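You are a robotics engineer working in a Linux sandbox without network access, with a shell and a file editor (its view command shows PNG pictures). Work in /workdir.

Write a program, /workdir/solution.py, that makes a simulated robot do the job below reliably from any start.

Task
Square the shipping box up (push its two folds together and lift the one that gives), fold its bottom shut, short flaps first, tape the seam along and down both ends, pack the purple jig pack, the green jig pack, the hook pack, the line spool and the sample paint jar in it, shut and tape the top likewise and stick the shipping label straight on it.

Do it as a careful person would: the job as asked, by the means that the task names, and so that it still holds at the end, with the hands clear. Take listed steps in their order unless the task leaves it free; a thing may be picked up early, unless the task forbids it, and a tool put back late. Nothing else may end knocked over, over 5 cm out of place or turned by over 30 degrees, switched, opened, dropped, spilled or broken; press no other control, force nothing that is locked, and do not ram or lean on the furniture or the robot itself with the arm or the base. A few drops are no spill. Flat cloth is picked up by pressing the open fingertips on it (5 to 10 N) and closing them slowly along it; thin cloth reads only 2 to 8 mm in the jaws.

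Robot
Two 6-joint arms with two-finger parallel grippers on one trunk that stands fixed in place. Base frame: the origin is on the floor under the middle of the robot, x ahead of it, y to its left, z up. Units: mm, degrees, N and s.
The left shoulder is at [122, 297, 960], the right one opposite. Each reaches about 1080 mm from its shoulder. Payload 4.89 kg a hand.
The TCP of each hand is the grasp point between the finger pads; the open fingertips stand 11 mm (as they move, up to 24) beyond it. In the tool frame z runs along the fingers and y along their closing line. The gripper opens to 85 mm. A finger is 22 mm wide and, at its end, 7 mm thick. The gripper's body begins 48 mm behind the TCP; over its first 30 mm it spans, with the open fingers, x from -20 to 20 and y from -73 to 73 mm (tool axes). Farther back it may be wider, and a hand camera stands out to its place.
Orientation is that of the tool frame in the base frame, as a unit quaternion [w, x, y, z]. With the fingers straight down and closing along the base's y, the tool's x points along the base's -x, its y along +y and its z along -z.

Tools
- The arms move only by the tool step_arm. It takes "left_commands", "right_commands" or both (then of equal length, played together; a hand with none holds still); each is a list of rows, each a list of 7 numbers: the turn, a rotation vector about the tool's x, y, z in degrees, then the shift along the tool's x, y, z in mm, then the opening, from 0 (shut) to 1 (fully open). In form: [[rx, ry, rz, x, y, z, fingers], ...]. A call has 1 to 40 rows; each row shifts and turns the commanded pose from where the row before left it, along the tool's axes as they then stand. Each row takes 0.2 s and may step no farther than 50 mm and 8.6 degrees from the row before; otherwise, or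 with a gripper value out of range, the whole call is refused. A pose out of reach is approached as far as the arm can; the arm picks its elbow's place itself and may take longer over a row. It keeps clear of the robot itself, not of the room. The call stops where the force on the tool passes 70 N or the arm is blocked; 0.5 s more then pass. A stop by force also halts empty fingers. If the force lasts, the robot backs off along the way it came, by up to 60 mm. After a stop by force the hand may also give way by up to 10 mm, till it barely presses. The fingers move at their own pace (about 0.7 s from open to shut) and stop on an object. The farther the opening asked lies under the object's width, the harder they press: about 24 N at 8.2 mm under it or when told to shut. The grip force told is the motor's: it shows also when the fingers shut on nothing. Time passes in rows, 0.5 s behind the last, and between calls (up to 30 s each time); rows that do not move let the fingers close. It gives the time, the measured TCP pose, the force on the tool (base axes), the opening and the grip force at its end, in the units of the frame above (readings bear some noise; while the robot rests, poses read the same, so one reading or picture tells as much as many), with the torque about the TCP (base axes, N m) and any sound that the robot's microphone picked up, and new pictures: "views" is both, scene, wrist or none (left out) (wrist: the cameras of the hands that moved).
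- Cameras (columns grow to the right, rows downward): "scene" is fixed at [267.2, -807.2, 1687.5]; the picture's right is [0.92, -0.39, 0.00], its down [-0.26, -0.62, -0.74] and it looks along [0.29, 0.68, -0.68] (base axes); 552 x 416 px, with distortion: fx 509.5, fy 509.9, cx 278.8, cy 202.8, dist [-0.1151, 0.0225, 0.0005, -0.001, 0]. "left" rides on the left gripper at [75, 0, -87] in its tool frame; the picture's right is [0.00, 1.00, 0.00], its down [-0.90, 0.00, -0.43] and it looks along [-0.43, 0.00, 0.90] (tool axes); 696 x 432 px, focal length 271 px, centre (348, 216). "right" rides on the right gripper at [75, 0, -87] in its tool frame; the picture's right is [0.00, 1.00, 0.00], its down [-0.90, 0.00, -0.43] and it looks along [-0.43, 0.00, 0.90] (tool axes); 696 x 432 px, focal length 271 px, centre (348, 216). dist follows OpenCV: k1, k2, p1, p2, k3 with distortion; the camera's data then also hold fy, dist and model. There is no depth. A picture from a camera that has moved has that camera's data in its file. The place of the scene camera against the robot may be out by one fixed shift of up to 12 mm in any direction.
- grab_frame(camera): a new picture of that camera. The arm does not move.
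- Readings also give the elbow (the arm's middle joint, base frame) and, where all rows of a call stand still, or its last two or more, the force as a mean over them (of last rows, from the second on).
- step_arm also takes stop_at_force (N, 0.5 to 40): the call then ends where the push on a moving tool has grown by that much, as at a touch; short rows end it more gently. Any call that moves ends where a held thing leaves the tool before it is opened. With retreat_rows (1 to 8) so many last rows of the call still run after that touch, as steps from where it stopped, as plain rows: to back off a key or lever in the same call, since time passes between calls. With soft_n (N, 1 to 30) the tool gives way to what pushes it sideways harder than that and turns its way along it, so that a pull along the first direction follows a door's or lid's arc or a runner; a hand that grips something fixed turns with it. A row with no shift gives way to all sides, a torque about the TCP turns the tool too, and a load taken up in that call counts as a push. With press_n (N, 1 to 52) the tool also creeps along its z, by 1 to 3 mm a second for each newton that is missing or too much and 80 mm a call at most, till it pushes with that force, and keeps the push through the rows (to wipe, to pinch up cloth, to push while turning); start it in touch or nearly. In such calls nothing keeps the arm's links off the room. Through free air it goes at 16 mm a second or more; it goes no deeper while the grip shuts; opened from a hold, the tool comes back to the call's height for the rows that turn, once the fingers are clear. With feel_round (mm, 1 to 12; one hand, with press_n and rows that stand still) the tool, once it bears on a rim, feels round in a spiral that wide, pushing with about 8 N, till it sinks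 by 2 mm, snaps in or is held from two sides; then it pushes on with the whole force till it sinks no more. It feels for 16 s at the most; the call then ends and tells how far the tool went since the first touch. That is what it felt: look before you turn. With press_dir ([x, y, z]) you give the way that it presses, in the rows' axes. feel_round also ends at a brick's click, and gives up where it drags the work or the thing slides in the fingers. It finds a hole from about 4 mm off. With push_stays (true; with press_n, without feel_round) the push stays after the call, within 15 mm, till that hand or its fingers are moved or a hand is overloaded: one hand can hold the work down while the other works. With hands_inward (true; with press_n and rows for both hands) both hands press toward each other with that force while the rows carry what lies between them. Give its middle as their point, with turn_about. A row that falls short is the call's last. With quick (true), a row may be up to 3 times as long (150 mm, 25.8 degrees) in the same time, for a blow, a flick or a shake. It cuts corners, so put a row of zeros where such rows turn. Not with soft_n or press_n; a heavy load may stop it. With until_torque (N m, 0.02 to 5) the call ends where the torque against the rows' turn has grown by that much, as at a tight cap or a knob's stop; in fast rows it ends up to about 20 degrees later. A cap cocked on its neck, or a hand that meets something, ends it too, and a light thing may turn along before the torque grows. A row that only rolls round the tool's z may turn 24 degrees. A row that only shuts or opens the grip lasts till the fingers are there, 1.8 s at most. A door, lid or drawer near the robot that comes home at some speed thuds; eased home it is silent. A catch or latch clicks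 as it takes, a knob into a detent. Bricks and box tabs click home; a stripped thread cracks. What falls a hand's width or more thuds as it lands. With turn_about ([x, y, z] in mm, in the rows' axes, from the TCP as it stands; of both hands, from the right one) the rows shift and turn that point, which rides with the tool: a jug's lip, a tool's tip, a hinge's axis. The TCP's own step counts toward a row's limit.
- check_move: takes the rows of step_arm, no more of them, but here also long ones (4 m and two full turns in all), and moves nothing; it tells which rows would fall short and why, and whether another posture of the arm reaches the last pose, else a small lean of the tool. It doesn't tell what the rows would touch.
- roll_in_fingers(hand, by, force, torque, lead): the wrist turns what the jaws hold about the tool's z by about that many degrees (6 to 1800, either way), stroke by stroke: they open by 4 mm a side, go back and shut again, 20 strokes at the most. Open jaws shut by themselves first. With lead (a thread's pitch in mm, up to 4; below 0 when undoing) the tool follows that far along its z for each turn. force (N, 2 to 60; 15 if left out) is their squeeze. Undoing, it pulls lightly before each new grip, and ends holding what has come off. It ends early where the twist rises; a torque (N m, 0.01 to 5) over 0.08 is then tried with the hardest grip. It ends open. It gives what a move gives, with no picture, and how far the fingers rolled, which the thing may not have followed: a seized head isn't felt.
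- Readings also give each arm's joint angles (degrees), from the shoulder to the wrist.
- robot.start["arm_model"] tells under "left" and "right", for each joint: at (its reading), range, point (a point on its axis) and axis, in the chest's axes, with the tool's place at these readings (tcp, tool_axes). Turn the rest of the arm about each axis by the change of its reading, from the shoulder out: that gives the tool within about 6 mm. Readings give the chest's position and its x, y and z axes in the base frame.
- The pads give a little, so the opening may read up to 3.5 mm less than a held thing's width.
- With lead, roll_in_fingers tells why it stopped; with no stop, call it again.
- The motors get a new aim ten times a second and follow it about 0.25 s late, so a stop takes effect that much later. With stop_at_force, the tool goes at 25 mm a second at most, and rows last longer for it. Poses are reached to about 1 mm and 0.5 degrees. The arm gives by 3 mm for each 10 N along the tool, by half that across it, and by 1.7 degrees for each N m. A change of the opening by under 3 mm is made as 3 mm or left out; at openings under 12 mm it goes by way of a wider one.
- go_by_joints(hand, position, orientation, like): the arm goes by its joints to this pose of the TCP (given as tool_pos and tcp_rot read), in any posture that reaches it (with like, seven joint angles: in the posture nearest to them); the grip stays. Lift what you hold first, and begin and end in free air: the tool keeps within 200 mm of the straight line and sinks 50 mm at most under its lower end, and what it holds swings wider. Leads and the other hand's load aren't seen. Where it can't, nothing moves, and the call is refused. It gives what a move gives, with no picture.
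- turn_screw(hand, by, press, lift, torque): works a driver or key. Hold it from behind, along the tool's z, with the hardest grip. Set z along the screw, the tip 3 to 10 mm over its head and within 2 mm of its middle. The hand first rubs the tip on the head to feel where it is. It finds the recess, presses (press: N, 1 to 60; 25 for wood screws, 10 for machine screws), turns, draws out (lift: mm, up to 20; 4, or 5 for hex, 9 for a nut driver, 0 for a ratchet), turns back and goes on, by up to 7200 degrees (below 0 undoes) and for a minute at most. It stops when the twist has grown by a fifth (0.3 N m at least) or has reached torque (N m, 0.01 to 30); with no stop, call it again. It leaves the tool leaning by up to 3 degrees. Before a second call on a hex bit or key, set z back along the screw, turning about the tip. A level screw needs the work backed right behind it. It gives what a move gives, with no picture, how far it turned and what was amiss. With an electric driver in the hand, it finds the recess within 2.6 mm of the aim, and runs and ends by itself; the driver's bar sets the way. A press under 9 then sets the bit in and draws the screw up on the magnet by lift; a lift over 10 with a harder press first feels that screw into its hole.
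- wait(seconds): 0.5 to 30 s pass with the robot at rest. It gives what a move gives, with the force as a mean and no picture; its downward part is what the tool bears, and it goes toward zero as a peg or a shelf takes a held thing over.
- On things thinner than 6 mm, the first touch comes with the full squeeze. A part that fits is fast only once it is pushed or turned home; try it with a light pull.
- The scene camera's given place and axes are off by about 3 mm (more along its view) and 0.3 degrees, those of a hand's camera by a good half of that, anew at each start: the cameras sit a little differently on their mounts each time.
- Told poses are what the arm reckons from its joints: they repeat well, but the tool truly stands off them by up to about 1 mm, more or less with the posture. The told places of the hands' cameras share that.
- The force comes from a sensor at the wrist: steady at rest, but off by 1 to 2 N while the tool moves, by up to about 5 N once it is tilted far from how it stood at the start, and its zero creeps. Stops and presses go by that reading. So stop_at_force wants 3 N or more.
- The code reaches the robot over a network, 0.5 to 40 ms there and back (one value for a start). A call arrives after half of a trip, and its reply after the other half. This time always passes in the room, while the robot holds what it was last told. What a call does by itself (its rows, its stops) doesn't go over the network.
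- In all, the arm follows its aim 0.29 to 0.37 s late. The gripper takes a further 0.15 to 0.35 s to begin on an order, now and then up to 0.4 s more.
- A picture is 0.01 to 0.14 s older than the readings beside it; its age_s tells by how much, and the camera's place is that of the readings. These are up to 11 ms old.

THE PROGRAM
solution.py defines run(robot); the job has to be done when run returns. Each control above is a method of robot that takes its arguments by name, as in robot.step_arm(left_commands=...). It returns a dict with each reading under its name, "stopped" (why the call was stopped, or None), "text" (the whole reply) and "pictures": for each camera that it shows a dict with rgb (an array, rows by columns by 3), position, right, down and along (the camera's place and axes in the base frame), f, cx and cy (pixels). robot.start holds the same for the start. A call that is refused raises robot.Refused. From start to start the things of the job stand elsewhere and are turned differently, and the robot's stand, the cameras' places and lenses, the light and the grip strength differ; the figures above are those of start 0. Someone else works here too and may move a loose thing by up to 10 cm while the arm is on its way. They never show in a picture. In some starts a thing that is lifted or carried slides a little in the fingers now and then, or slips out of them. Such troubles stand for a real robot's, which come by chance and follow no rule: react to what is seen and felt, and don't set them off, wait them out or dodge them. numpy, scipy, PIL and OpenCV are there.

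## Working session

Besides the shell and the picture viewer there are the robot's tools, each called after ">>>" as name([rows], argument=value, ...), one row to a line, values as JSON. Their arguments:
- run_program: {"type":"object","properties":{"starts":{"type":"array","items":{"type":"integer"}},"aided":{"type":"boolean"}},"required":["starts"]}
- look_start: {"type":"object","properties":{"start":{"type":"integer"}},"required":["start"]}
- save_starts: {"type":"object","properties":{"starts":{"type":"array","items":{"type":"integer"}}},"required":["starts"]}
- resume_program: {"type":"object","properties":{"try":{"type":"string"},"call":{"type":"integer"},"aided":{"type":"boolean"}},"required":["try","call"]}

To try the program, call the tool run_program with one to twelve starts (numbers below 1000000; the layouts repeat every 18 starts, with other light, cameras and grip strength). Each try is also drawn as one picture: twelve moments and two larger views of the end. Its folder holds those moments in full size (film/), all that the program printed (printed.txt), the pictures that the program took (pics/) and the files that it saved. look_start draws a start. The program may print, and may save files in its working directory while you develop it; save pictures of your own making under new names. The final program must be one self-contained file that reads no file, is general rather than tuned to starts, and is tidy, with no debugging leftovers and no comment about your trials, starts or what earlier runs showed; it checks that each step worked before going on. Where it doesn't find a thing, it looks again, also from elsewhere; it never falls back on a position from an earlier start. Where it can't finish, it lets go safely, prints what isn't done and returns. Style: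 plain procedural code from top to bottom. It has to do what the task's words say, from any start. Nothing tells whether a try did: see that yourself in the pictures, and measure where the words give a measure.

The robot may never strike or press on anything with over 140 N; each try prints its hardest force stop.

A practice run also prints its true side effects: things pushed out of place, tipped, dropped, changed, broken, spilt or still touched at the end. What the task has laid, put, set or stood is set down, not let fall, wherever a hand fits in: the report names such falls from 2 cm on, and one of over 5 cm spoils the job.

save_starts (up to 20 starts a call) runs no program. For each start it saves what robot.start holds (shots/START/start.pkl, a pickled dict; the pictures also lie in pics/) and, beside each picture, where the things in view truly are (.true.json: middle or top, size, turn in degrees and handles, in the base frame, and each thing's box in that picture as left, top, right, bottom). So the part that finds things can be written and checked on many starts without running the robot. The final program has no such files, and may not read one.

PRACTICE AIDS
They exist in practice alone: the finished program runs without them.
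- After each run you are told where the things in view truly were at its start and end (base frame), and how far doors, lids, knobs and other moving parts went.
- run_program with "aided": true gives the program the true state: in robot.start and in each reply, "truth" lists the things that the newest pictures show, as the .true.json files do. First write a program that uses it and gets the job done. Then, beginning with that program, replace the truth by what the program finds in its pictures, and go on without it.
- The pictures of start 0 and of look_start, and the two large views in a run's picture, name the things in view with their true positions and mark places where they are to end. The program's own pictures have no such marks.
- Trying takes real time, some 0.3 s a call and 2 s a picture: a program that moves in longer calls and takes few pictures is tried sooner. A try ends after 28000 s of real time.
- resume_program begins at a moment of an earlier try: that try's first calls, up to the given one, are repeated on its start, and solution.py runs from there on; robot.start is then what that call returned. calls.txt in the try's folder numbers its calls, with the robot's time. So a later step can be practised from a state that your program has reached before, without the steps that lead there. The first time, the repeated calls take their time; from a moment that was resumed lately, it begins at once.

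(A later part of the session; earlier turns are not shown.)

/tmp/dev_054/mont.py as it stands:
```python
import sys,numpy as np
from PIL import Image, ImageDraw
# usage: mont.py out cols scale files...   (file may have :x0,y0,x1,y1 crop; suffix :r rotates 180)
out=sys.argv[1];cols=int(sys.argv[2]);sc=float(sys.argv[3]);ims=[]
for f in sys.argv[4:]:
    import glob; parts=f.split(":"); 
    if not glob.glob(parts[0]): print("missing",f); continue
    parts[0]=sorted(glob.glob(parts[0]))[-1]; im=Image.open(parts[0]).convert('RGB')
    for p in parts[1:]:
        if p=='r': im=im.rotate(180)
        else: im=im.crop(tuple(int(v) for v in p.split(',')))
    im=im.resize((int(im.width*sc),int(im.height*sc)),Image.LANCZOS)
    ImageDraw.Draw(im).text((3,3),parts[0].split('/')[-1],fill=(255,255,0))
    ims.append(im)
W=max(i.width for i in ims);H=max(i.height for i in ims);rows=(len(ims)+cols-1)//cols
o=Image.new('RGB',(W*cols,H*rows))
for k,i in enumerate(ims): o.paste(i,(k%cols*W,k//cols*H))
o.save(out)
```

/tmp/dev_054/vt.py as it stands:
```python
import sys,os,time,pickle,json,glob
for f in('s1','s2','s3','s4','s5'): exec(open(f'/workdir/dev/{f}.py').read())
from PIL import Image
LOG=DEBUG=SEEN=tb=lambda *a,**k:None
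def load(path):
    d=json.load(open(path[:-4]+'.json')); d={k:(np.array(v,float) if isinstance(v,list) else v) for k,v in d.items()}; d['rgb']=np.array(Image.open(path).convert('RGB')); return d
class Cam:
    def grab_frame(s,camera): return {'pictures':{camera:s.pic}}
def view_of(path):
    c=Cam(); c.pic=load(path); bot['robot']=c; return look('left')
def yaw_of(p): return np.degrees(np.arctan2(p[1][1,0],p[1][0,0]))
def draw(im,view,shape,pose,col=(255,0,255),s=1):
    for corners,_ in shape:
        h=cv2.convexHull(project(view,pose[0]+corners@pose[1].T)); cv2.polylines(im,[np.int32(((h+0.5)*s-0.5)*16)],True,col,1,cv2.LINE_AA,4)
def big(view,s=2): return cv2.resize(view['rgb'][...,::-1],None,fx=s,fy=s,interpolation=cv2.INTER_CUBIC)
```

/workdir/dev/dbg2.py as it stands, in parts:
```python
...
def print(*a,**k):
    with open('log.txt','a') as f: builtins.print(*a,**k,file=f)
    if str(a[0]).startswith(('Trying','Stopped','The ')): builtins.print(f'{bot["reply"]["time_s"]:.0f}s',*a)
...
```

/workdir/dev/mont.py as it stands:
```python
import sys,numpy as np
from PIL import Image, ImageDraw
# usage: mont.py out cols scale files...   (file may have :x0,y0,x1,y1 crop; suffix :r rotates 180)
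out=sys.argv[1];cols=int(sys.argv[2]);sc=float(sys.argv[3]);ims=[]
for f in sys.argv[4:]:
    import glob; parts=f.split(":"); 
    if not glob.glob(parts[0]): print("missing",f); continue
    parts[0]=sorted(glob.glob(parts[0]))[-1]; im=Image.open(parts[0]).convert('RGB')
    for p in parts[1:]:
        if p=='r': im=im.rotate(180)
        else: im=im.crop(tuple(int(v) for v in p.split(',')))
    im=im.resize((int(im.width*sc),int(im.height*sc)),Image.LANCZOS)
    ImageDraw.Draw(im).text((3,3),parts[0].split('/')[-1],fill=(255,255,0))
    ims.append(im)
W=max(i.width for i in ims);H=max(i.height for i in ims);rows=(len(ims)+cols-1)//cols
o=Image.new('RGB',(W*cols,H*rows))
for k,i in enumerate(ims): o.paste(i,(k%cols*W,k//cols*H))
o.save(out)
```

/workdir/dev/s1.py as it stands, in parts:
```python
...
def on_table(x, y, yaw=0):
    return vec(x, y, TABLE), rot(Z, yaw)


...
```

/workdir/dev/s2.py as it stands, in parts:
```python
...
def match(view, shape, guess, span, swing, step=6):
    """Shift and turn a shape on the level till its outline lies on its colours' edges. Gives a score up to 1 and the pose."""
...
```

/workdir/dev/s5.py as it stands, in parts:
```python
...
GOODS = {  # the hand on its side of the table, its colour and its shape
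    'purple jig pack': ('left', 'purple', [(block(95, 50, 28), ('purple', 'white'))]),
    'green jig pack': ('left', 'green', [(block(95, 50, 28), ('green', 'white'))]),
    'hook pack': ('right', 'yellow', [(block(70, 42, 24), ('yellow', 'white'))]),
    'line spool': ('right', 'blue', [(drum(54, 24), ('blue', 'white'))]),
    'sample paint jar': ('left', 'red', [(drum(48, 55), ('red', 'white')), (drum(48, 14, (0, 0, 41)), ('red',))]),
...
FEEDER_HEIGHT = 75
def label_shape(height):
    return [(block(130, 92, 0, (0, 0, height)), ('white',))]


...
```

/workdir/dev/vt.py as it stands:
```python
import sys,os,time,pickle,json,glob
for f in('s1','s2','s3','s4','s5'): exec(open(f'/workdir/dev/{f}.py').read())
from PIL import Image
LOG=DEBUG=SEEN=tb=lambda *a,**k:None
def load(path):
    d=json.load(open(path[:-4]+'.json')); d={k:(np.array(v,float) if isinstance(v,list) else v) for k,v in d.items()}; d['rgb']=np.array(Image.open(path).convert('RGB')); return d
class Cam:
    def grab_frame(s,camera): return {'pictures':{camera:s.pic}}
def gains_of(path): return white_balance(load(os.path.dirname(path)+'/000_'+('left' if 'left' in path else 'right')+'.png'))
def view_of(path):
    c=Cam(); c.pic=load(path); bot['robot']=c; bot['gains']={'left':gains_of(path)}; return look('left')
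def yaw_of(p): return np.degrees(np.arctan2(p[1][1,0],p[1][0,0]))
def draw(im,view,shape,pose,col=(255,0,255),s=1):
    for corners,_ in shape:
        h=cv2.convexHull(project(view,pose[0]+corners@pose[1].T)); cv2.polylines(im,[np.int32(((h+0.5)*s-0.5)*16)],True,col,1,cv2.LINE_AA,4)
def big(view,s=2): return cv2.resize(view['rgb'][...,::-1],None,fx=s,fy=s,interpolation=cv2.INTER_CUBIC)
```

View /tmp/m.png

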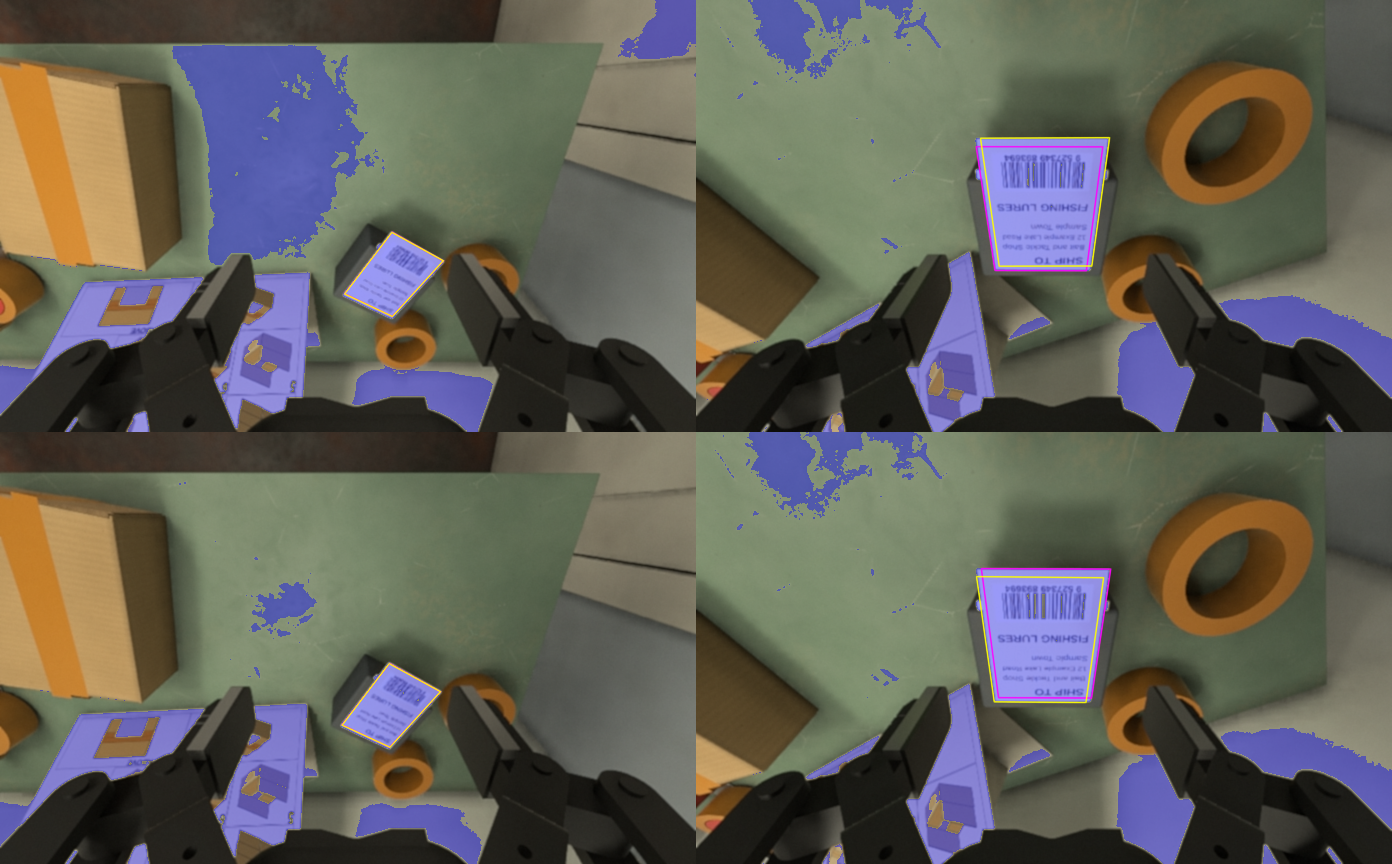

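```bash
cd /workdir; cat > /tmp/a.py <<'E'
import json,glob
for s in sorted(glob.glob('shots/*'),key=lambda s:int(s.split('/')[1])):
    for f in glob.glob(s+'/pics/*scene*.true.json'):
        T=json.load(open(f)); T=T if isinstance(T,list) else T.get('things',T)
        for t in T:
            if 'label' in t['name'] : print(s,t['name'],t.get('centre'),t.get('size'),t.get('yaw'),t.get('tilt'))
E
python /tmp/a.py | head -50; cat runs/074_start702/pics/362_left.json; for k in 700 701 703 704 706; do python - <<E
import json,glob
d=json.load(open('runs/074_start$k/pics/000_left.json')); print(d['f'],d['cx'],d['cy'])
E
done
```

```text
shots/0 shipping label [909.0, 542.0, 815.0] [92.0, 130.0, 0.0] -121.0 0
shots/0 label feeder [924.0, 533.0, 777.0] [120.0, 118.0, 75.0] -121.0 0
shots/1 shipping label [907.0, 498.0, 815.0] [92.0, 130.0, 0.0] -87.0 0
shots/2 shipping label [830.0, 459.0, 815.0] [92.0, 130.0, 0.0] -102.0 0
shots/2 label feeder [848.0, 455.0, 777.0] [120.0, 118.0, 75.0] -102.0 0
shots/3 shipping label [890.0, 503.0, 815.0] [92.0, 130.0, 0.0] -71.0 0
shots/3 label feeder [907.0, 509.0, 777.0] [120.0, 118.0, 75.0] -71.0 0
shots/4 shipping label [840.0, 456.0, 815.0] [92.0, 130.0, 0.0] -86.0 0
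shots/5 shipping label [933.0, 467.0, 815.0] [92.0, 130.0, 0.0] -112.0 0
shots/6 shipping label [922.0, 509.0, 815.0] [92.0, 130.0, 0.0] -93.0 0
shots/7 shipping label [915.0, 456.0, 815.0] [92.0, 130.0, 0.0] -91.0 0
shots/7 label feeder [933.0, 456.0, 777.0] [120.0, 118.0, 75.0] -91.0 0
shots/8 shipping label [907.0, 512.0, 815.0] [92.0, 130.0, 0.0] -107.0 0
shots/9 shipping label [912.0, 580.0, 815.0] [92.0, 130.0, 0.0] -84.0 0
shots/10 shipping label [843.0, 487.0, 815.0] [92.0, 130.0, 0.0] -84.0 0
shots/11 shipping label [905.0, 451.0, 815.0] [92.0, 130.0, 0.0] -102.0 0
shots/11 label feeder [923.0, 448.0, 777.0] [120.0, 118.0, 75.0] -102.0 0
shots/12 shipping label [942.0, 517.0, 815.0] [92.0, 130.0, 0.0] -76.0 0
shots/13 shipping label [875.0, 513.0, 815.0] [92.0, 130.0, 0.0] -97.0 0
shots/13 label feeder [893.0, 511.0, 777.0] [120.0, 118.0, 75.0] -97.0 0
shots/14 shipping label [954.0, 488.0, 815.0] [92.0, 130.0, 0.0] -79.0 0
shots/15 shipping label [898.0, 456.0, 815.0] [92.0, 130.0, 0.0] -100.0 0
shots/16 shipping label [882.0, 483.0, 815.0] [92.0, 130.0, 0.0] -71.0 0
shots/17 shipping label [886.0, 487.0, 815.0] [92.0, 130.0, 0.0] -79.0 0
shots/100 shipping label [843.0, 487.0, 815.0] [92.0, 130.0, 0.0] -84.0 0
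shots/100 label feeder [861.0, 489.0, 777.0] [120.0, 118.0, 75.0] -84.0 0
shots/101 shipping label [905.0, 451.0, 815.0] [92.0, 130.0, 0.0] -102.0 0
shots/102 shipping label [942.0, 517.0, 815.0] [92.0, 130.0, 0.0] -76.0 0
shots/103 shipping label [875.0, 513.0, 815.0] [92.0, 130.0, 0.0] -97.0 0
shots/104 shipping label [954.0, 487.0, 815.0] [92.0, 130.0, 0.0] -79.0 0
shots/105 shipping label [898.0, 456.0, 815.0] [92.0, 130.0, 0.0] -100.0 0
shots/106 shipping label [883.0, 483.0, 815.0] [92.0, 130.0, 0.0] -71.0 0
shots/106 label feeder [900.0, 488.0, 777.0] [120.0, 118.0, 75.0] -71.0 0
shots/107 shipping label [886.0, 487.0, 815.0] [92.0, 130.0, 0.0] -79.0 0
shots/108 shipping label [909.0, 542.0, 815.0] [92.0, 130.0, 0.0] -121.0 0
shots/109 shipping label [907.0, 498.0, 815.0] [92.0, 130.0, 0.0] -87.0 0
shots/110 shipping label [830.0, 459.0, 815.0] [92.0, 130.0, 0.0] -102.0 0
shots/111 shipping label [890.0, 503.0, 815.0] [92.0, 130.0, 0.0] -71.0 0
shots/112 shipping label [840.0, 456.0, 815.0] [92.0, 130.0, 0.0] -86.0 0
shots/112 label feeder [858.0, 457.0, 777.0] [120.0, 118.0, 75.0] -86.0 0
shots/113 shipping label [933.0, 466.0, 815.0] [92.0, 130.0, 0.0] -112.0 0
shots/114 shipping label [922.0, 509.0, 815.0] [92.0, 130.0, 0.0] -93.0 0
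shots/115 shipping label [915.0, 456.0, 815.0] [92.0, 130.0, 0.0] -91.0 0
shots/116 shipping label [906.0, 513.0, 815.0] [92.0, 130.0, 0.0] -107.0 0
shots/116 label feeder [924.0, 507.0, 777.0] [120.0, 118.0, 75.0] -107.0 0
shots/117 shipping label [912.0, 580.0, 815.0] [92.0, 130.0, 0.0] -84.0 0
shots/300 shipping label [942.0, 517.0, 815.0] [92.0, 130.0, 0.0] -76.0 0
shots/301 shipping label [875.0, 513.0, 815.0] [92.0, 130.0, 0.0] -97.0 0
shots/302 shipping label [954.0, 487.0, 815.0] [92.0, 130.0, 0.0] -79.0 0
shots/303 shipping label [898.0, 456.0, 815.0] [92.0, 130.0, 0.0] -100.0 0
{"position": [795.9, 614.4, 1004.1], "right": [0.52, 0.8542, -0.0035], "down": [0.6934, -0.4197, 0.5857], "along": [0.4988, -0.307, -0.8105], "f": 271.1, "cx": 348.0, "cy": 216.0, "age_s": 0.113}271.1 348.0 216.0
271.1 348.0 216.0
271.1 348.0 216.0
271.1 348.0 216.0
271.1 348.0 216.0
```

>>> save_starts(starts=[702,705])

```text
shots/702: start.pkl, pics/000_scene.true.json, pics/000_right.true.json, pics/000_left.true.json
shots/705: start.pkl, pics/000_scene.true.json, pics/000_right.true.json, pics/000_left.true.json
```

```bash
cd /workdir; cat > /tmp/a.py <<'E'
exec(open('/workdir/dev/vt.py').read())
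import re
def best(path,guess):
    v=view_of(path); o=[]
    for h in range(63,96,3):
        s,p=match(v, label_shape(h), guess, 30, 10, 3); o.append((round(float(s),2),h,p[0][:2].round().tolist()))
    return max(o), [x[0] for x in o]
for n in (176,360,362,366,368):
    print(n,best(f'runs/074_start702/pics/{n}_left.png',on_table(908,542,-31)))
for k in range(700,712):
    fs=sorted(glob.glob(f'runs/074_start{k}/pics/*_left.json'))
    for f in fs[-6:]:
        d=json.load(open(f))
        if 995<d['position'][2]<1012 and d['position'][1]>350:
            v=view_of(f[:-5]+'.png'); s,p=match(v, label_shape(FEEDER_HEIGHT), on_table(890, 510), 190, 50, 8)
            print(k,f[-13:],round(s,2),best(f[:-5]+'.png',p))
E
python /tmp/a.py; python - <<'E'
import json
T=json.load(open('/workdir/shots/702/pics/000_left.true.json')); print([t for t in (T if isinstance(T,list) else T.get('things')) if 'label' in t['name']])
E
```

```text
176 ((0.86, 90, [900.0, 541.0]), [0.44, 0.43, 0.44, 0.46, 0.52, 0.61, 0.71, 0.79, 0.84, 0.86, 0.84])
360 ((0.86, 90, [900.0, 541.0]), [0.43, 0.43, 0.44, 0.45, 0.51, 0.6, 0.69, 0.78, 0.83, 0.86, 0.84])
362 ((0.83, 84, [906.0, 545.0]), [0.44, 0.43, 0.43, 0.43, 0.43, 0.49, 0.72, 0.83, 0.65, 0.45, 0.41])
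366 ((0.85, 90, [900.0, 540.0]), [0.44, 0.44, 0.45, 0.49, 0.56, 0.66, 0.75, 0.81, 0.85, 0.85, 0.82])
368 ((0.83, 84, [906.0, 545.0]), [0.43, 0.43, 0.43, 0.43, 0.43, 0.52, 0.79, 0.83, 0.58, 0.43, 0.4])
700 364_left.json 0.72 ((0.87, 78, [883.0, 481.0]), [0.45, 0.44, 0.45, 0.47, 0.73, 0.87, 0.72, 0.47, 0.44, 0.42, 0.41])
701 363_left.json 0.66 ((0.86, 78, [886.0, 486.0]), [0.44, 0.45, 0.44, 0.46, 0.67, 0.86, 0.77, 0.49, 0.43, 0.41, 0.41])
702 362_left.json 0.42 ((0.84, 84, [906.0, 545.0]), [0.43, 0.43, 0.43, 0.43, 0.43, 0.49, 0.72, 0.84, 0.65, 0.45, 0.4])
702 368_left.json 0.42 ((0.82, 84, [906.0, 545.0]), [0.43, 0.43, 0.43, 0.43, 0.43, 0.51, 0.78, 0.82, 0.58, 0.42, 0.41])
702 375_left.json 0.42 ((0.85, 84, [905.0, 546.0]), [0.43, 0.43, 0.43, 0.43, 0.43, 0.48, 0.75, 0.85, 0.62, 0.42, 0.4])
703 365_left.json 0.74 ((0.85, 78, [906.0, 501.0]), [0.42, 0.43, 0.44, 0.51, 0.76, 0.85, 0.66, 0.44, 0.4, 0.39, 0.39])
704 376_left.json 0.85 ((0.85, 75, [829.0, 460.0]), [0.44, 0.43, 0.47, 0.69, 0.85, 0.75, 0.49, 0.43, 0.4, 0.4, 0.39])
706 363_left.json 0.76 ((0.86, 78, [840.0, 457.0]), [0.43, 0.43, 0.44, 0.51, 0.76, 0.86, 0.66, 0.45, 0.42, 0.4, 0.39])
707 364_left.json 0.83 ((0.85, 75, [936.0, 467.0]), [0.43, 0.43, 0.44, 0.67, 0.85, 0.76, 0.49, 0.42, 0.4, 0.41, 0.39])
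708 387_left.json 0.65 ((0.85, 78, [921.0, 511.0]), [0.44, 0.44, 0.44, 0.46, 0.66, 0.85, 0.76, 0.48, 0.43, 0.41, 0.41])
709 372_left.json 0.61 ((0.83, 78, [917.0, 455.0]), [0.44, 0.44, 0.44, 0.44, 0.61, 0.83, 0.79, 0.51, 0.43, 0.41, 0.41])
710 375_left.json 0.8 ((0.83, 75, [907.0, 513.0]), [0.43, 0.43, 0.44, 0.61, 0.83, 0.8, 0.54, 0.43, 0.39, 0.39, 0.39])
711 408_left.json 0.68 ((0.85, 78, [911.0, 581.0]), [0.42, 0.41, 0.43, 0.46, 0.7, 0.85, 0.72, 0.48, 0.43, 0.41, 0.38])
[{'name': 'shipping label', 'centre': [908.0, 542.0, 815.0], 'size': [92.0, 130.0, 0.0], 'yaw': -121.0, 'tilt': 0, 'foot_top_z': [815.0, 816.0], 'box': [291, 309, 369, 370]}]
```

```bash
cd /workdir; cat shots/702/pics/000_left.json; echo; cat shots/0/pics/000_left.json; echo; cat > /tmp/a.py <<'E'
exec(open('/workdir/dev/vt.py').read())
ims=[]
for s in (702,0):
    v=view_of(f'shots/{s}/pics/000_left.png'); T=json.load(open(f'shots/{s}/pics/000_left.true.json')); T=T if isinstance(T,list) else T['things']
    im=big(v,2)
    for t in T:
        if t['name']=='shipping label': draw(im,v,label_shape(75),on_table(*t['centre'][:2],t['yaw']+90),s=2); print(t)
        for n in GOODS:
            if n.endswith(t['name']) : draw(im,v,GOODS[n][2],on_table(*t['centre'][:2],t['yaw']),s=2)
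    ims.append(im[100:800,200:1200])
cv2.imwrite('/tmp/m.png',np.hstack(ims))
E
python /tmp/a.py
```

```text
{"position": [480.6, 577.2, 1172.2], "right": [-0.0015, 1.0, 0.0], "down": [0.9012, 0.0013, 0.4334], "along": [0.4334, 0.0007, -0.9013], "f": 271.1, "cx": 348.0, "cy": 216.0, "age_s": 0.088}
{"position": [512.4, 534.1, 1083.1], "right": [-0.0009, 1.0, -0.0022], "down": [0.9029, 0.0018, 0.4298], "along": [0.4298, -0.0017, -0.9029], "f": 271.1, "cx": 348.0, "cy": 216.0, "age_s": 0.034}
{'name': 'shipping label', 'centre': [908.0, 542.0, 815.0], 'size': [92.0, 130.0, 0.0], 'yaw': -121.0, 'tilt': 0, 'foot_top_z': [815.0, 816.0], 'box': [291, 309, 369, 370]}
{'name': 'shipping label', 'centre': [909.0, 542.0, 815.0], 'size': [92.0, 130.0, 0.0], 'yaw': -121.0, 'tilt': 0, 'foot_top_z': [815.0, 816.0], 'box': [310, 336, 400, 388]}
```

View /tmp/m.png

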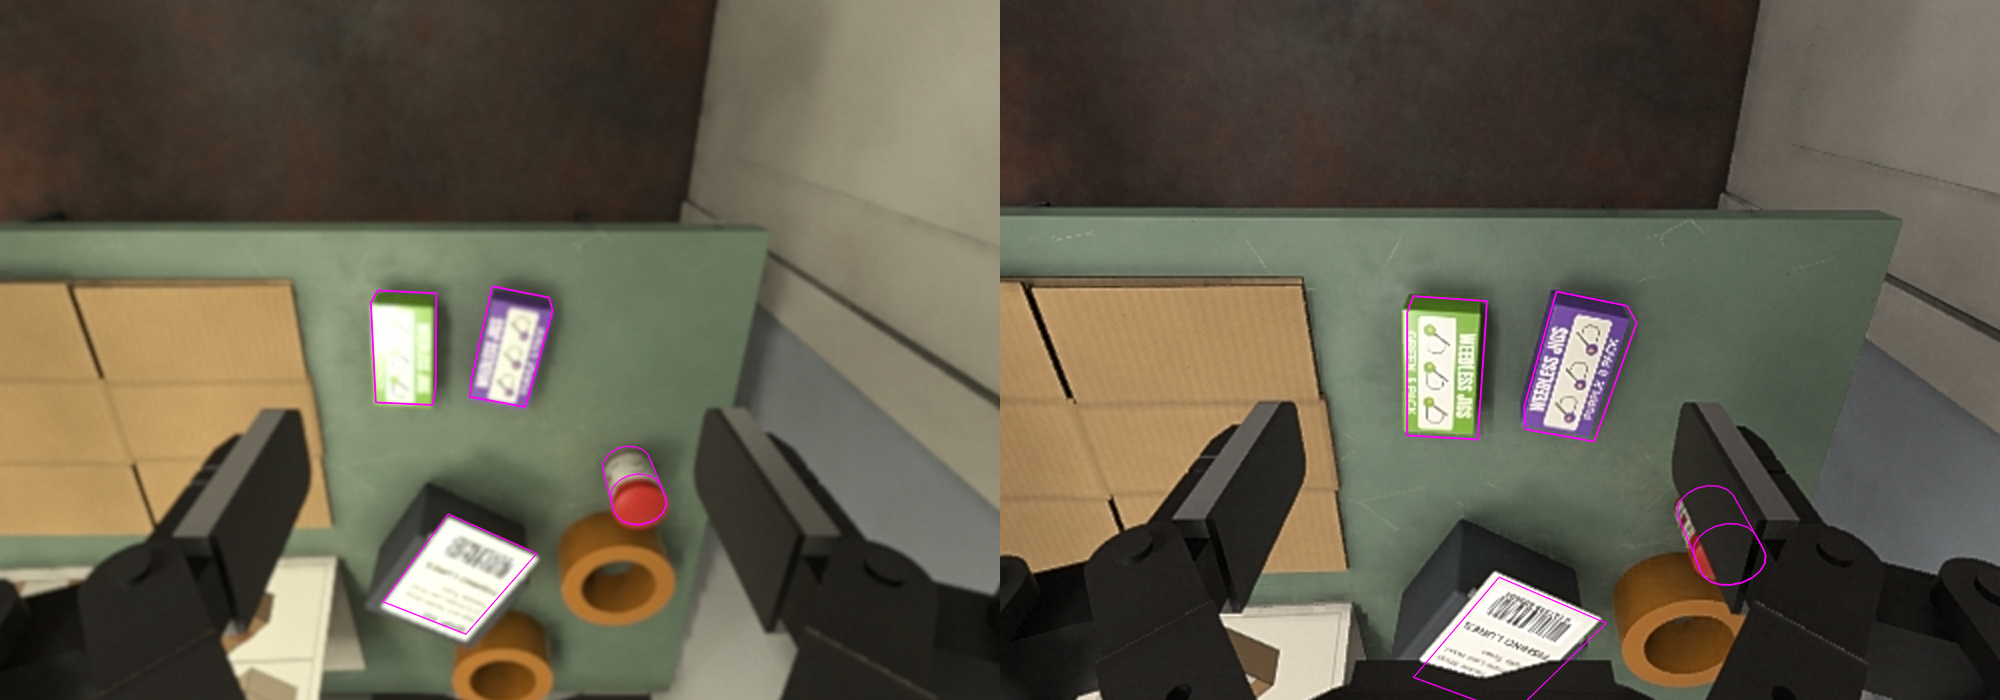

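```bash
cd /workdir; sed -n '304,342p' runs/074_start705/calls.txt | cut -c1-230; grep -l "tape gun sl" runs/*/printed.txt | while read f; do echo $f $(grep -c . $f) $(grep "tape gun" $f | head -3 | cut -c1-70 | tr '\n' '|'); done; python dev/mont.py /tmp/m.png 2 1.0 runs/074_start705/pics/{306,312,319,338}_right.png
```

```text
runs/054_start0/printed.txt 65 [d tape gun 0.62 [ 932. -153.] -4]|[d tape gun 0.52 [ 932. -156.] -4 err [-1. -1.] 1.1]|Trying again, as the tape gun slipped out of the right hand.|
runs/064_start11/printed.txt 2 591s Trying again, as the tape gun slipped out of the right hand.|
runs/067_start548/printed.txt 4 632s Trying again, as the tape gun slipped out of the right hand.|
runs/067_start555/printed.txt 6 209s Trying again, as the tape gun slipped out of the right hand.|228s Trying again, as the tape gun is not to be seen.|242s Trying again, as the tape gun is not to be seen.|
runs/069_start555/printed.txt 5 640s Trying again, as the tape gun slipped out of the right hand.|736s Trying again, as the tape gun slipped out of the right hand.|
runs/072_start560/printed.txt 4 282s Trying again, as the tape gun slipped out of the right hand.|
runs/073_start560/printed.txt 2 260s Trying again, as the tape gun slipped out of the right hand.|
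runs/074_start705/printed.txt 5 Trying again, as the tape gun slipped out of the right hand.|
runs/074_start709/printed.txt 2 Trying again, as the tape gun slipped out of the right hand.|
runs/074_start710/printed.txt 2 Trying again, as the tape gun slipped out of the right hand.|
runs/074_start711/printed.txt 4 Trying again, as the tape gun slid in the fingers.|
```

View /tmp/m.png

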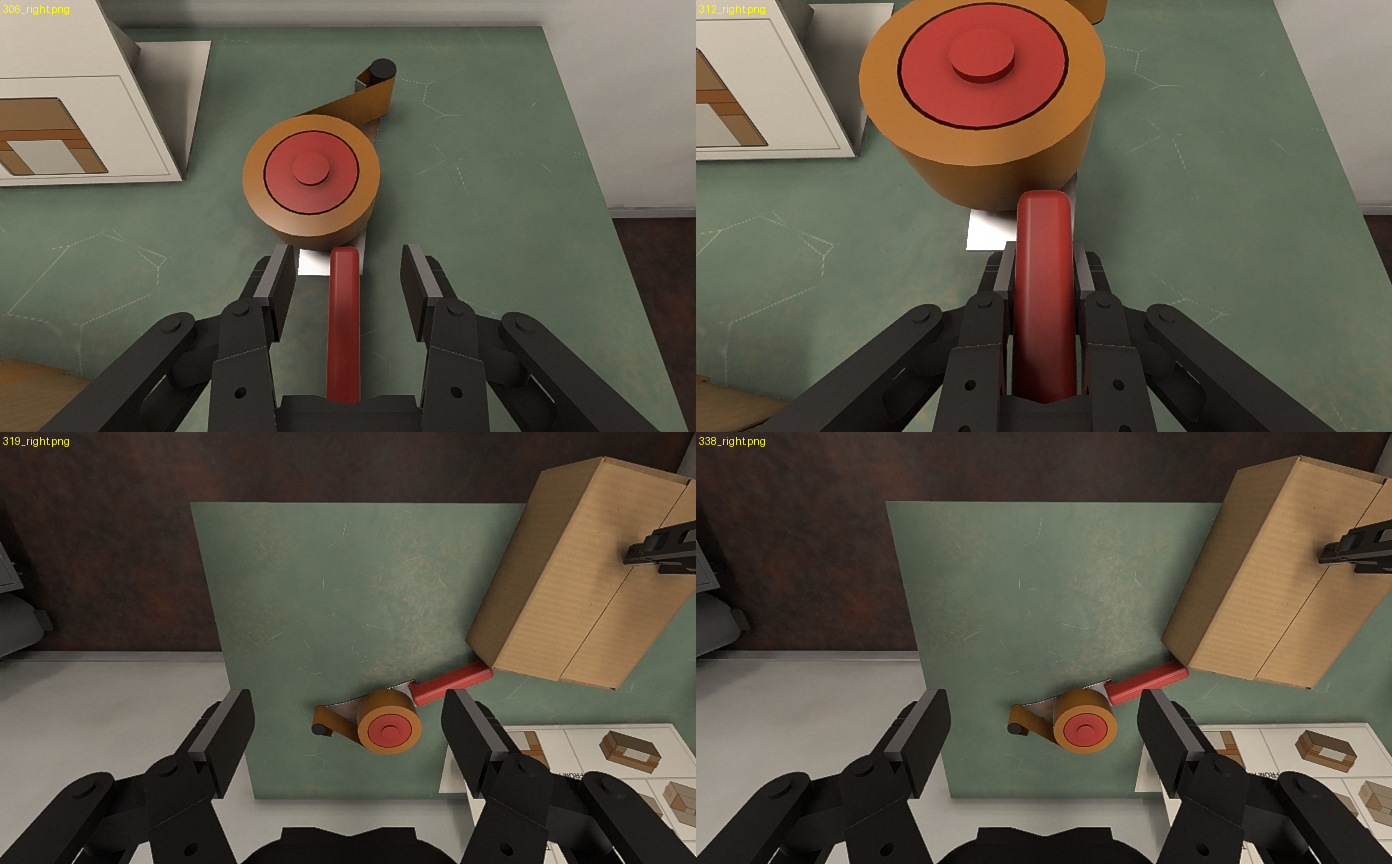

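```bash
cd /workdir; wc -l runs/074_start705/calls.txt; head -c 600 runs/074_start705/calls.txt; echo; tail -n 3 runs/074_start705/calls.txt | cut -c1-1500; for r in 067_start548 067_start555 069_start555 072_start560 073_start560; do echo == $r; grep -B2 -A3 "slipped" runs/$r/log.txt | cut -c1-220; done
```

```text
297 runs/074_start705/calls.txt
1 2.1 s step_arm
2 4.4 s step_arm
3 4.4 s grab_frame
4 7.2 s step_arm
5 7.3 s grab_frame
6 9.7 s step_arm
7 11.2 s step_arm
8 12.6 s step_arm
9 13.5 s step_arm
10 16.4 s step_arm
11 18.3 s step_arm
12 21.2 s step_arm
13 23.1 s step_arm
14 24.9 s step_arm
15 28.8 s step_arm
16 31.7 s step_arm
17 34.2 s step_arm
18 36.1 s step_arm
19 39.8 s step_arm
20 41.5 s step_arm
21 42.9 s step_arm
22 45.4 s step_arm
23 50.1 s step_arm
24 51.8 s step_arm
25 53.5 s step_arm
26 54.7 s step_arm
27 57.4 s step_arm
28 61.9 s step_arm
29 77.4 s wait
30 79.9 s step_arm
31 81.6 s step_arm
32 83.1 s step_arm
33 87.4
295 671.2 s step_arm
296 672.1 s step_arm
297 673.4 s step_arm
== 067_start548
  !478.9 stopped in row 20 (right hand): the held thing left the tool / THUD
area 0
Trying again, as the line spool slipped out of the right hand.
[box inside 0.66 [747. 129.] -11]
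0.84 0.42 [line spool 0.84 [ 721. -123.] 175]
0.81 0.31 [line spool 0.81 [ 720. -123.] 6]
--
hub taken 287,130 n18224 gap 24.2
  !632.1 stopped in row 4 (right hand): the held thing left the tool
Trying again, as the tape gun slipped out of the right hand.
[d tape gun 0.71 [ 965. -142.] -0]
[d tape gun 0.47 [ 962. -145.] -0]
hub taken 287,132 n17618 gap 23.0
== 067_start555
hub far 301,168 n8922 gap 22.1
2.8@0.0 4.4@6.0 4.9@11.2 4.8@15.6 3.7@20.2 3.9@26.2 3.8@32.1 4.2@38.0   !209.1 stopped in row 13 (right hand): the held thing left the tool / THUD
Trying again, as the tape gun slipped out of the right hand.
[d tape gun 0.19 [959. -13.] -101]
[d tape gun 0.26 [954. -10.] -99]
[d tape gun 0.21 [963. -12.] -109]
== 069_start555
[d tape gun 0.52 [ 948. -172.] -4]
  !640.4 stopped in row 4 (right hand): the held thing left the tool
Trying again, as the tape gun slipped out of the right hand.
[d tape gun 0.67 [ 938. -205.] 17]
[d tape gun 0.49 [ 932. -204.] 17]
seat 1.00
--
  !731.2 stopped in row 2 (left hand): the held thing left the tool
  !736.3 stopped in row 17 (right hand): the held thing left the tool / THUD
Trying again, as the tape gun slipped out of the right hand.
[d tape gun 0.72 [ 935. -156.] -2]
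[box inside 0.75 [747. 123.] -12]
tape shares [0.85, 1.0, 1.0]
== 072_start560
[box inside 0.43 [738. 116.] -12 err [ 2. -6.] 0.5]
  !282.1 stopped in row 6 (right hand): the held thing left the tool
Trying again, as the tape gun slipped out of the right hand.
[d tape gun 0.69 [ 898. -162.] -4]
[d tape gun 0.44 [ 893. -161.] -4 err [-2.  0.] 1.1]
seat 1.00
== 073_start560
  !254.1 stopped in row 2 (left hand): the held thing left the tool
  !260.3 stopped in row 22 (right hand): the held thing left the tool / THUD
Trying again, as the tape gun slipped out of the right hand.
[d tape gun 0.66 [1006. -191.] 13]
[d tape gun 0.65 [1006. -191.] 13]
[d tape gun 0.48 [1000. -190.] 13 err [-2. -1.] 1.3]
```

```bash
cd /workdir; ls runs/067_start555/ | tail -12; ls runs/067_start555/pics | grep png | tail -14 | tr '\n' ' '; grep -n "" runs/074_start705/calls.txt | sed -n '262,280p' | tr '\n' ';'; cat > /tmp/a.py <<'E'
import json
for n in (310,312,319):
    print(n,open(f'/workdir/runs/074_start705/pics/{n}_right.json').read())
E
python /tmp/a.py; cat dev/gun.py; python - <<'E'
import pickle
L=pickle.load(open('/workdir/dev/layouts.pkl','rb'))
for k in range(18): print(k,L[k]['gun'],L[k]['hook'],L[k]['spool'], [ (n,v) for n,v in L[k].items() if n not in('gun','hook','spool','flat','label','purple','green','jar')])
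E
```

```text
seen_16_pegun.jpg
seen_17_pegun.jpg
seen_18_pegun.jpg
seen_19_pegun.jpg
seen_20_pegun.jpg
seen_21_pegun.jpg
seen_22_pegun.jpg
seen_23_pegun.jpg
seen_24_pegun.jpg
seen_25_pegun.jpg
seen_26_pegun.jpg
solution.py
133_right.png 135_right.png 140_right.png 142_right.png 144_right.png 146_right.png 151_right.png 153_right.png 155_right.png 157_right.png 162_right.png 164_right.png 166_right.png 168_right.png 262:262 604.7 s grab_frame;263:263 606.4 s step_arm;264:264 608.9 s step_arm;265:265 610.5 s step_arm;266:266 610.5 s grab_frame;267:267 612.1 s step_arm;268:268 612.1 s grab_frame;269:269 612.1 s grab_frame;270:270 614.4 s step_arm;271:271 615.7 s step_arm;272:272 617.2 s step_arm;273:273 623.5 s step_arm;274:274 623.5 s grab_frame;275:275 628.4 s step_arm;276:276 629.6 s step_arm;277:277 630.5 s step_arm;278:278 631.8 s step_arm;279:279 636.5 s step_arm;280:280 636.5 s grab_frame;310 {"position": [902.9, -145.3, 882.6], "right": [-0.0037, -1.0, -0.0028], "down": [-0.9417, 0.0043, -0.3365], "along": [0.3365, 0.0015, -0.9417], "f": 271.1, "cx": 348.0, "cy": 216.0, "age_s": 0.047}
312 {"position": [903.8, -145.8, 941.8], "right": [-0.0042, -1.0, -0.0028], "down": [-0.9445, 0.0048, -0.3285], "along": [0.3285, 0.0013, -0.9445], "f": 271.1, "cx": 348.0, "cy": 216.0, "age_s": 0.027}
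319 {"position": [664.9, -189.9, 1148.2], "right": [-0.0003, 1.0, 0.0006], "down": [0.9027, 0.0001, 0.4302], "along": [0.4302, 0.0007, -0.9027], "f": 271.1, "cx": 348.0, "cy": 216.0, "age_s": 0.021}
GRIP_R=frame([1,0,-1],x=[1,0,0]); GRIP_P=V(-55,-16,-3); ROLLER=V(142.5,-51.5,0)
def gun_pose(roller,G): return (np.array(roller,float)+G@(GRIP_P-ROLLER),G@GRIP_R)
def gun_frame(fwd,nrm,pitch):
    G=np.column_stack([fwd,nrm,np.cross(fwd,nrm)]); return G@rot(Z,-pitch)
def roller_now():
    p,R=pose('right'); return p+R@GRIP_R.T@(ROLLER-GRIP_P)
def take_gun(g,yaw):
    G=rot(Z,yaw); Rg=G@GRIP_R; P=g+G@GRIP_P
    go(right=([700,-160,1000],rot(Z,170)@DOWN))
    S['open']['right']=0.6
    play({'right':via('right',(P+V(0,0,100),Rg))+line((P+V(0,0,100),Rg),(P,Rg),15)})
    grip('right',0); show('grip','r')
    shift('right',[0,0,120],step=15)
0 (np.float64(932.7255581775455), np.float64(-151.88390511419067), np.float64(-3.687839323800068)) (681.0, -78.0, -58.0) (656.0, -291.0, 163.0) []
1 (np.float64(964.7406847240129), np.float64(-163.9765547958186), np.float64(-11.555229881240216)) (715.0, -82.0, -61.0) (676.0, -223.0, 5.0) []
2 (np.float64(954.9633580093597), np.float64(-185.9766551283751), np.float64(-7.867390557440147)) (719.0, -104.0, 116.0) (735.0, -250.0, -3.0) []
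3 (np.float64(973.0053729239924), np.float64(-121.57170595410483), np.float64(6.883966737760127)) (727.0, -44.0, 156.0) (822.0, -275.0, 91.0) []
4 (np.float64(963.4854956766582), np.float64(-177.56968367866395), np.float64(3.9336952787200734)) (753.0, -90.0, -1.0) (705.0, -285.0, -70.0) []
5 (np.float64(977.8529892029603), np.float64(-232.2202987614023), np.float64(-18.193340664080335)) (727.0, -113.0, -96.0) (725.0, -281.0, 149.0) []
6 (np.float64(986.6090117645289), np.float64(-155.96786760151005), np.float64(15.980637069800299)) (687.0, -49.0, 62.0) (697.0, -269.0, -88.0) []
7 (np.float64(945.319257756241), np.float64(-266.8519428392504), np.float64(29.256858635480544)) (734.0, -102.0, -10.0) (711.0, -179.0, -164.0) []
8 (np.float64(964.5219164374442), np.float64(-141.51724241762727), np.float64(0.49171190984000934)) (731.0, -158.0, -164.0) (715.0, -263.0, 29.0) []
9 (np.float64(937.7030669833127), np.float64(-125.1620573450994), np.float64(-9.58838224188018)) (711.0, -78.0, 62.0) (716.0, -212.0, 111.0) []
10 (np.float64(935.3754590047105), np.float64(-236.45007308026655), np.float64(-10.8176620164802)) (792.0, -102.0, 177.0) (708.0, -309.0, 118.0) []
11 (np.float64(948.1034639171438), np.float64(-237.49697308624002), np.float64(-3.9336952787200734)) (742.0, -149.0, 101.0) (739.0, -242.0, 79.0) []
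12 (np.float64(976.287382374683), np.float64(-150.1715152880419), np.float64(-8.359102467280156)) (716.0, -120.0, -93.0) (756.0, -245.0, 71.0) []
13 (np.float64(1022.2319289626341), np.float64(-106.58658032042332), np.float64(-6.1463988730001144)) (795.0, -138.0, -8.0) (832.0, -261.0, -46.0) []
14 (np.float64(1030.727929750065), np.float64(-188.1692993846698), np.float64(18.19334066408034)) (734.0, -152.0, -145.0) (686.0, -281.0, -53.0) []
15 (np.float64(947.1957993623555), np.float64(-163.45158307760343), np.float64(5.9005429180801094)) (683.0, -123.0, 14.0) (722.0, -227.0, 152.0) []
16 (np.float64(1003.4057313459807), np.float64(-233.77466661991267), np.float64(15.488925159960287)) (772.0, -95.0, 149.0) (724.0, -204.0, -137.0) []
17 (np.float64(1051.4886030563753), np.float64(-167.56005791103922), np.float64(5.162975053320095)) (729.0, -116.0, -127.0) (817.0, -204.0, 97.0) []
```

```bash
cd /workdir; python dev/mont.py /tmp/m.png 2 1.0 runs/067_start555/pics/{133,135,140,144}_right.png; cat dev/aik.py; python - <<'E'
import json
T=json.load(open('/workdir/shots/705/pics/000_scene.true.json')); T=T if isinstance(T,list) else T['things']
for t in T: print(t)
E
```

```text
def aik(h,T,flip=1):
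    """closed-form joints (deg) and link points; stretch = shoulder-to-wrist distance (max 817)"""
    s=1 if h=='right' else -1; B=V(60,-420*s,960); p,R=T; z=R[:,2]; W=p-242*z; d=W-B
    phi=np.arctan2(d[1],d[0])-np.arcsin(np.clip(s*134/np.hypot(d[0],d[1]),-1,1))
    r=V(np.cos(phi),np.sin(phi),0); l=V(-r[1],r[0],0); m=flip*unit(np.cross(z,l))
    w=W-100*m-B; a,b=w@r,w[2]; D=np.hypot(a,b); Dc=min(D,816.9)
    q3=np.pi-np.arccos(np.clip((425**2+392**2-Dc**2)/(2*425*392),-1,1))
    q2=np.arctan2(a,b)-np.arctan2(392*np.sin(q3),425+392*np.cos(q3))
    el=np.arctan2(m[2],m@r); q4=np.degrees(q2+q3+el); q4=(q4+76)%360-76
    q5=flip*np.degrees(np.arccos(np.clip(s*z@l,-1,1)))
    q6=s*np.degrees(np.arctan2(R[:,1]@m,-R[:,0]@m))
    E=B+425*(r*np.sin(q2)+Z*np.cos(q2)); W1=B+a*r+b*Z
    return dict(q=np.r_[s*np.degrees(phi),np.degrees(q2),np.degrees(q3),q4,q5,q6],D=D,W=W,W1=W1,W2=W-100*m,E=E,l=l*s,B=B,m=m)
{'name': 'jig pack', 'centre': [753.0, 537.0, 754.0], 'size': [95.0, 50.0, 28.0], 'yaw': 134.0, 'tilt': 0, 'foot_top_z': [740.0, 768.0], 'box': [234, 252, 265, 295]}
{'name': 'shipping box inside', 'top': [784.0, 290.0, 833.0], 'size': [228.0, 168.0], 'yaw': -90.0}
{'name': 'jig pack', 'centre': [723.0, 674.0, 754.0], 'size': [95.0, 50.0, 28.0], 'yaw': 66.0, 'tilt': 0, 'foot_top_z': [740.0, 768.0], 'box': [213, 305, 258, 351]}
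{'name': 'hook pack', 'centre': [727.0, -44.0, 752.0], 'size': [70.0, 42.0, 24.0], 'yaw': 156.0, 'tilt': 0, 'foot_top_z': [740.0, 764.0], 'box': [320, 107, 345, 128]}
{'name': 'line spool', 'centre': [822.0, -275.0, 752.0], 'size': [54.0, 54.0, 24.0], 'yaw': 91.0, 'tilt': 0, 'foot_top_z': [740.0, 764.0], 'box': [320, 59, 336, 74]}
{'name': 'sample paint jar', 'centre': [852.0, 694.0, 767.0], 'size': [48.0, 48.0, 55.0], 'yaw': 85.0, 'tilt': 0, 'foot_top_z': [740.0, 795.0], 'box': [171, 299, 196, 324]}
{'name': 'shipping label', 'centre': [890.0, 503.0, 815.0], 'size': [92.0, 130.0, 0.0], 'yaw': -71.0, 'tilt': 0, 'foot_top_z': [815.0, 816.0], 'box': [175, 215, 232, 251]}
{'name': 'shipping box right bottom flap', 'centre': [737.0, 80.0, 745.0], 'handles': [[699.0, 109.0, 744.0]], 'moves': 'turns', 'axis': [0.0, 1.0, -0.03], 'pivot': [782.0, 80.0, 745.0], 'now': -0.0, 'shut_open': [90.0, 0.0]}
{'name': 'shipping box back bottom flap', 'centre': [733.0, 110.0, 752.0], 'handles': [[695.0, 71.0, 752.0]], 'moves': 'turns', 'axis': [0.0, -1.0, 0.0], 'pivot': [778.0, 110.0, 752.0], 'now': 0.0, 'shut_open': [90.0, 0.0], 'box': [287, 121, 341, 187]}
{'name': 'shipping box back wall', 'centre': [824.0, 110.0, 752.0], 'moves': 'turns', 'axis': [-1.0, 0.0, 0.0], 'pivot': [824.0, -10.0, 750.0], 'now': 178.0, 'shut_open': [90.0, 0.0], 'box': [257, 112, 314, 177]}
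{'name': 'shipping box front bottom flap', 'centre': [733.0, 290.0, 742.0], 'handles': [[695.0, 329.0, 742.0]], 'moves': 'turns', 'axis': [0.0, 1.0, 0.0], 'pivot': [778.0, 290.0, 742.0], 'now': 0.0, 'shut_open': [90.0, 0.0], 'box': [262, 176, 321, 241]}
{'name': 'shipping box left bottom flap', 'centre': [737.0, 320.0, 749.0], 'handles': [[699.0, 291.0, 750.0]], 'moves': 'turns', 'axis': [0.0, -1.0, 0.03], 'pivot': [782.0, 320.0, 749.0], 'now': 0.0, 'shut_open': [90.0, 0.0], 'box': [260, 177, 314, 240]}
```

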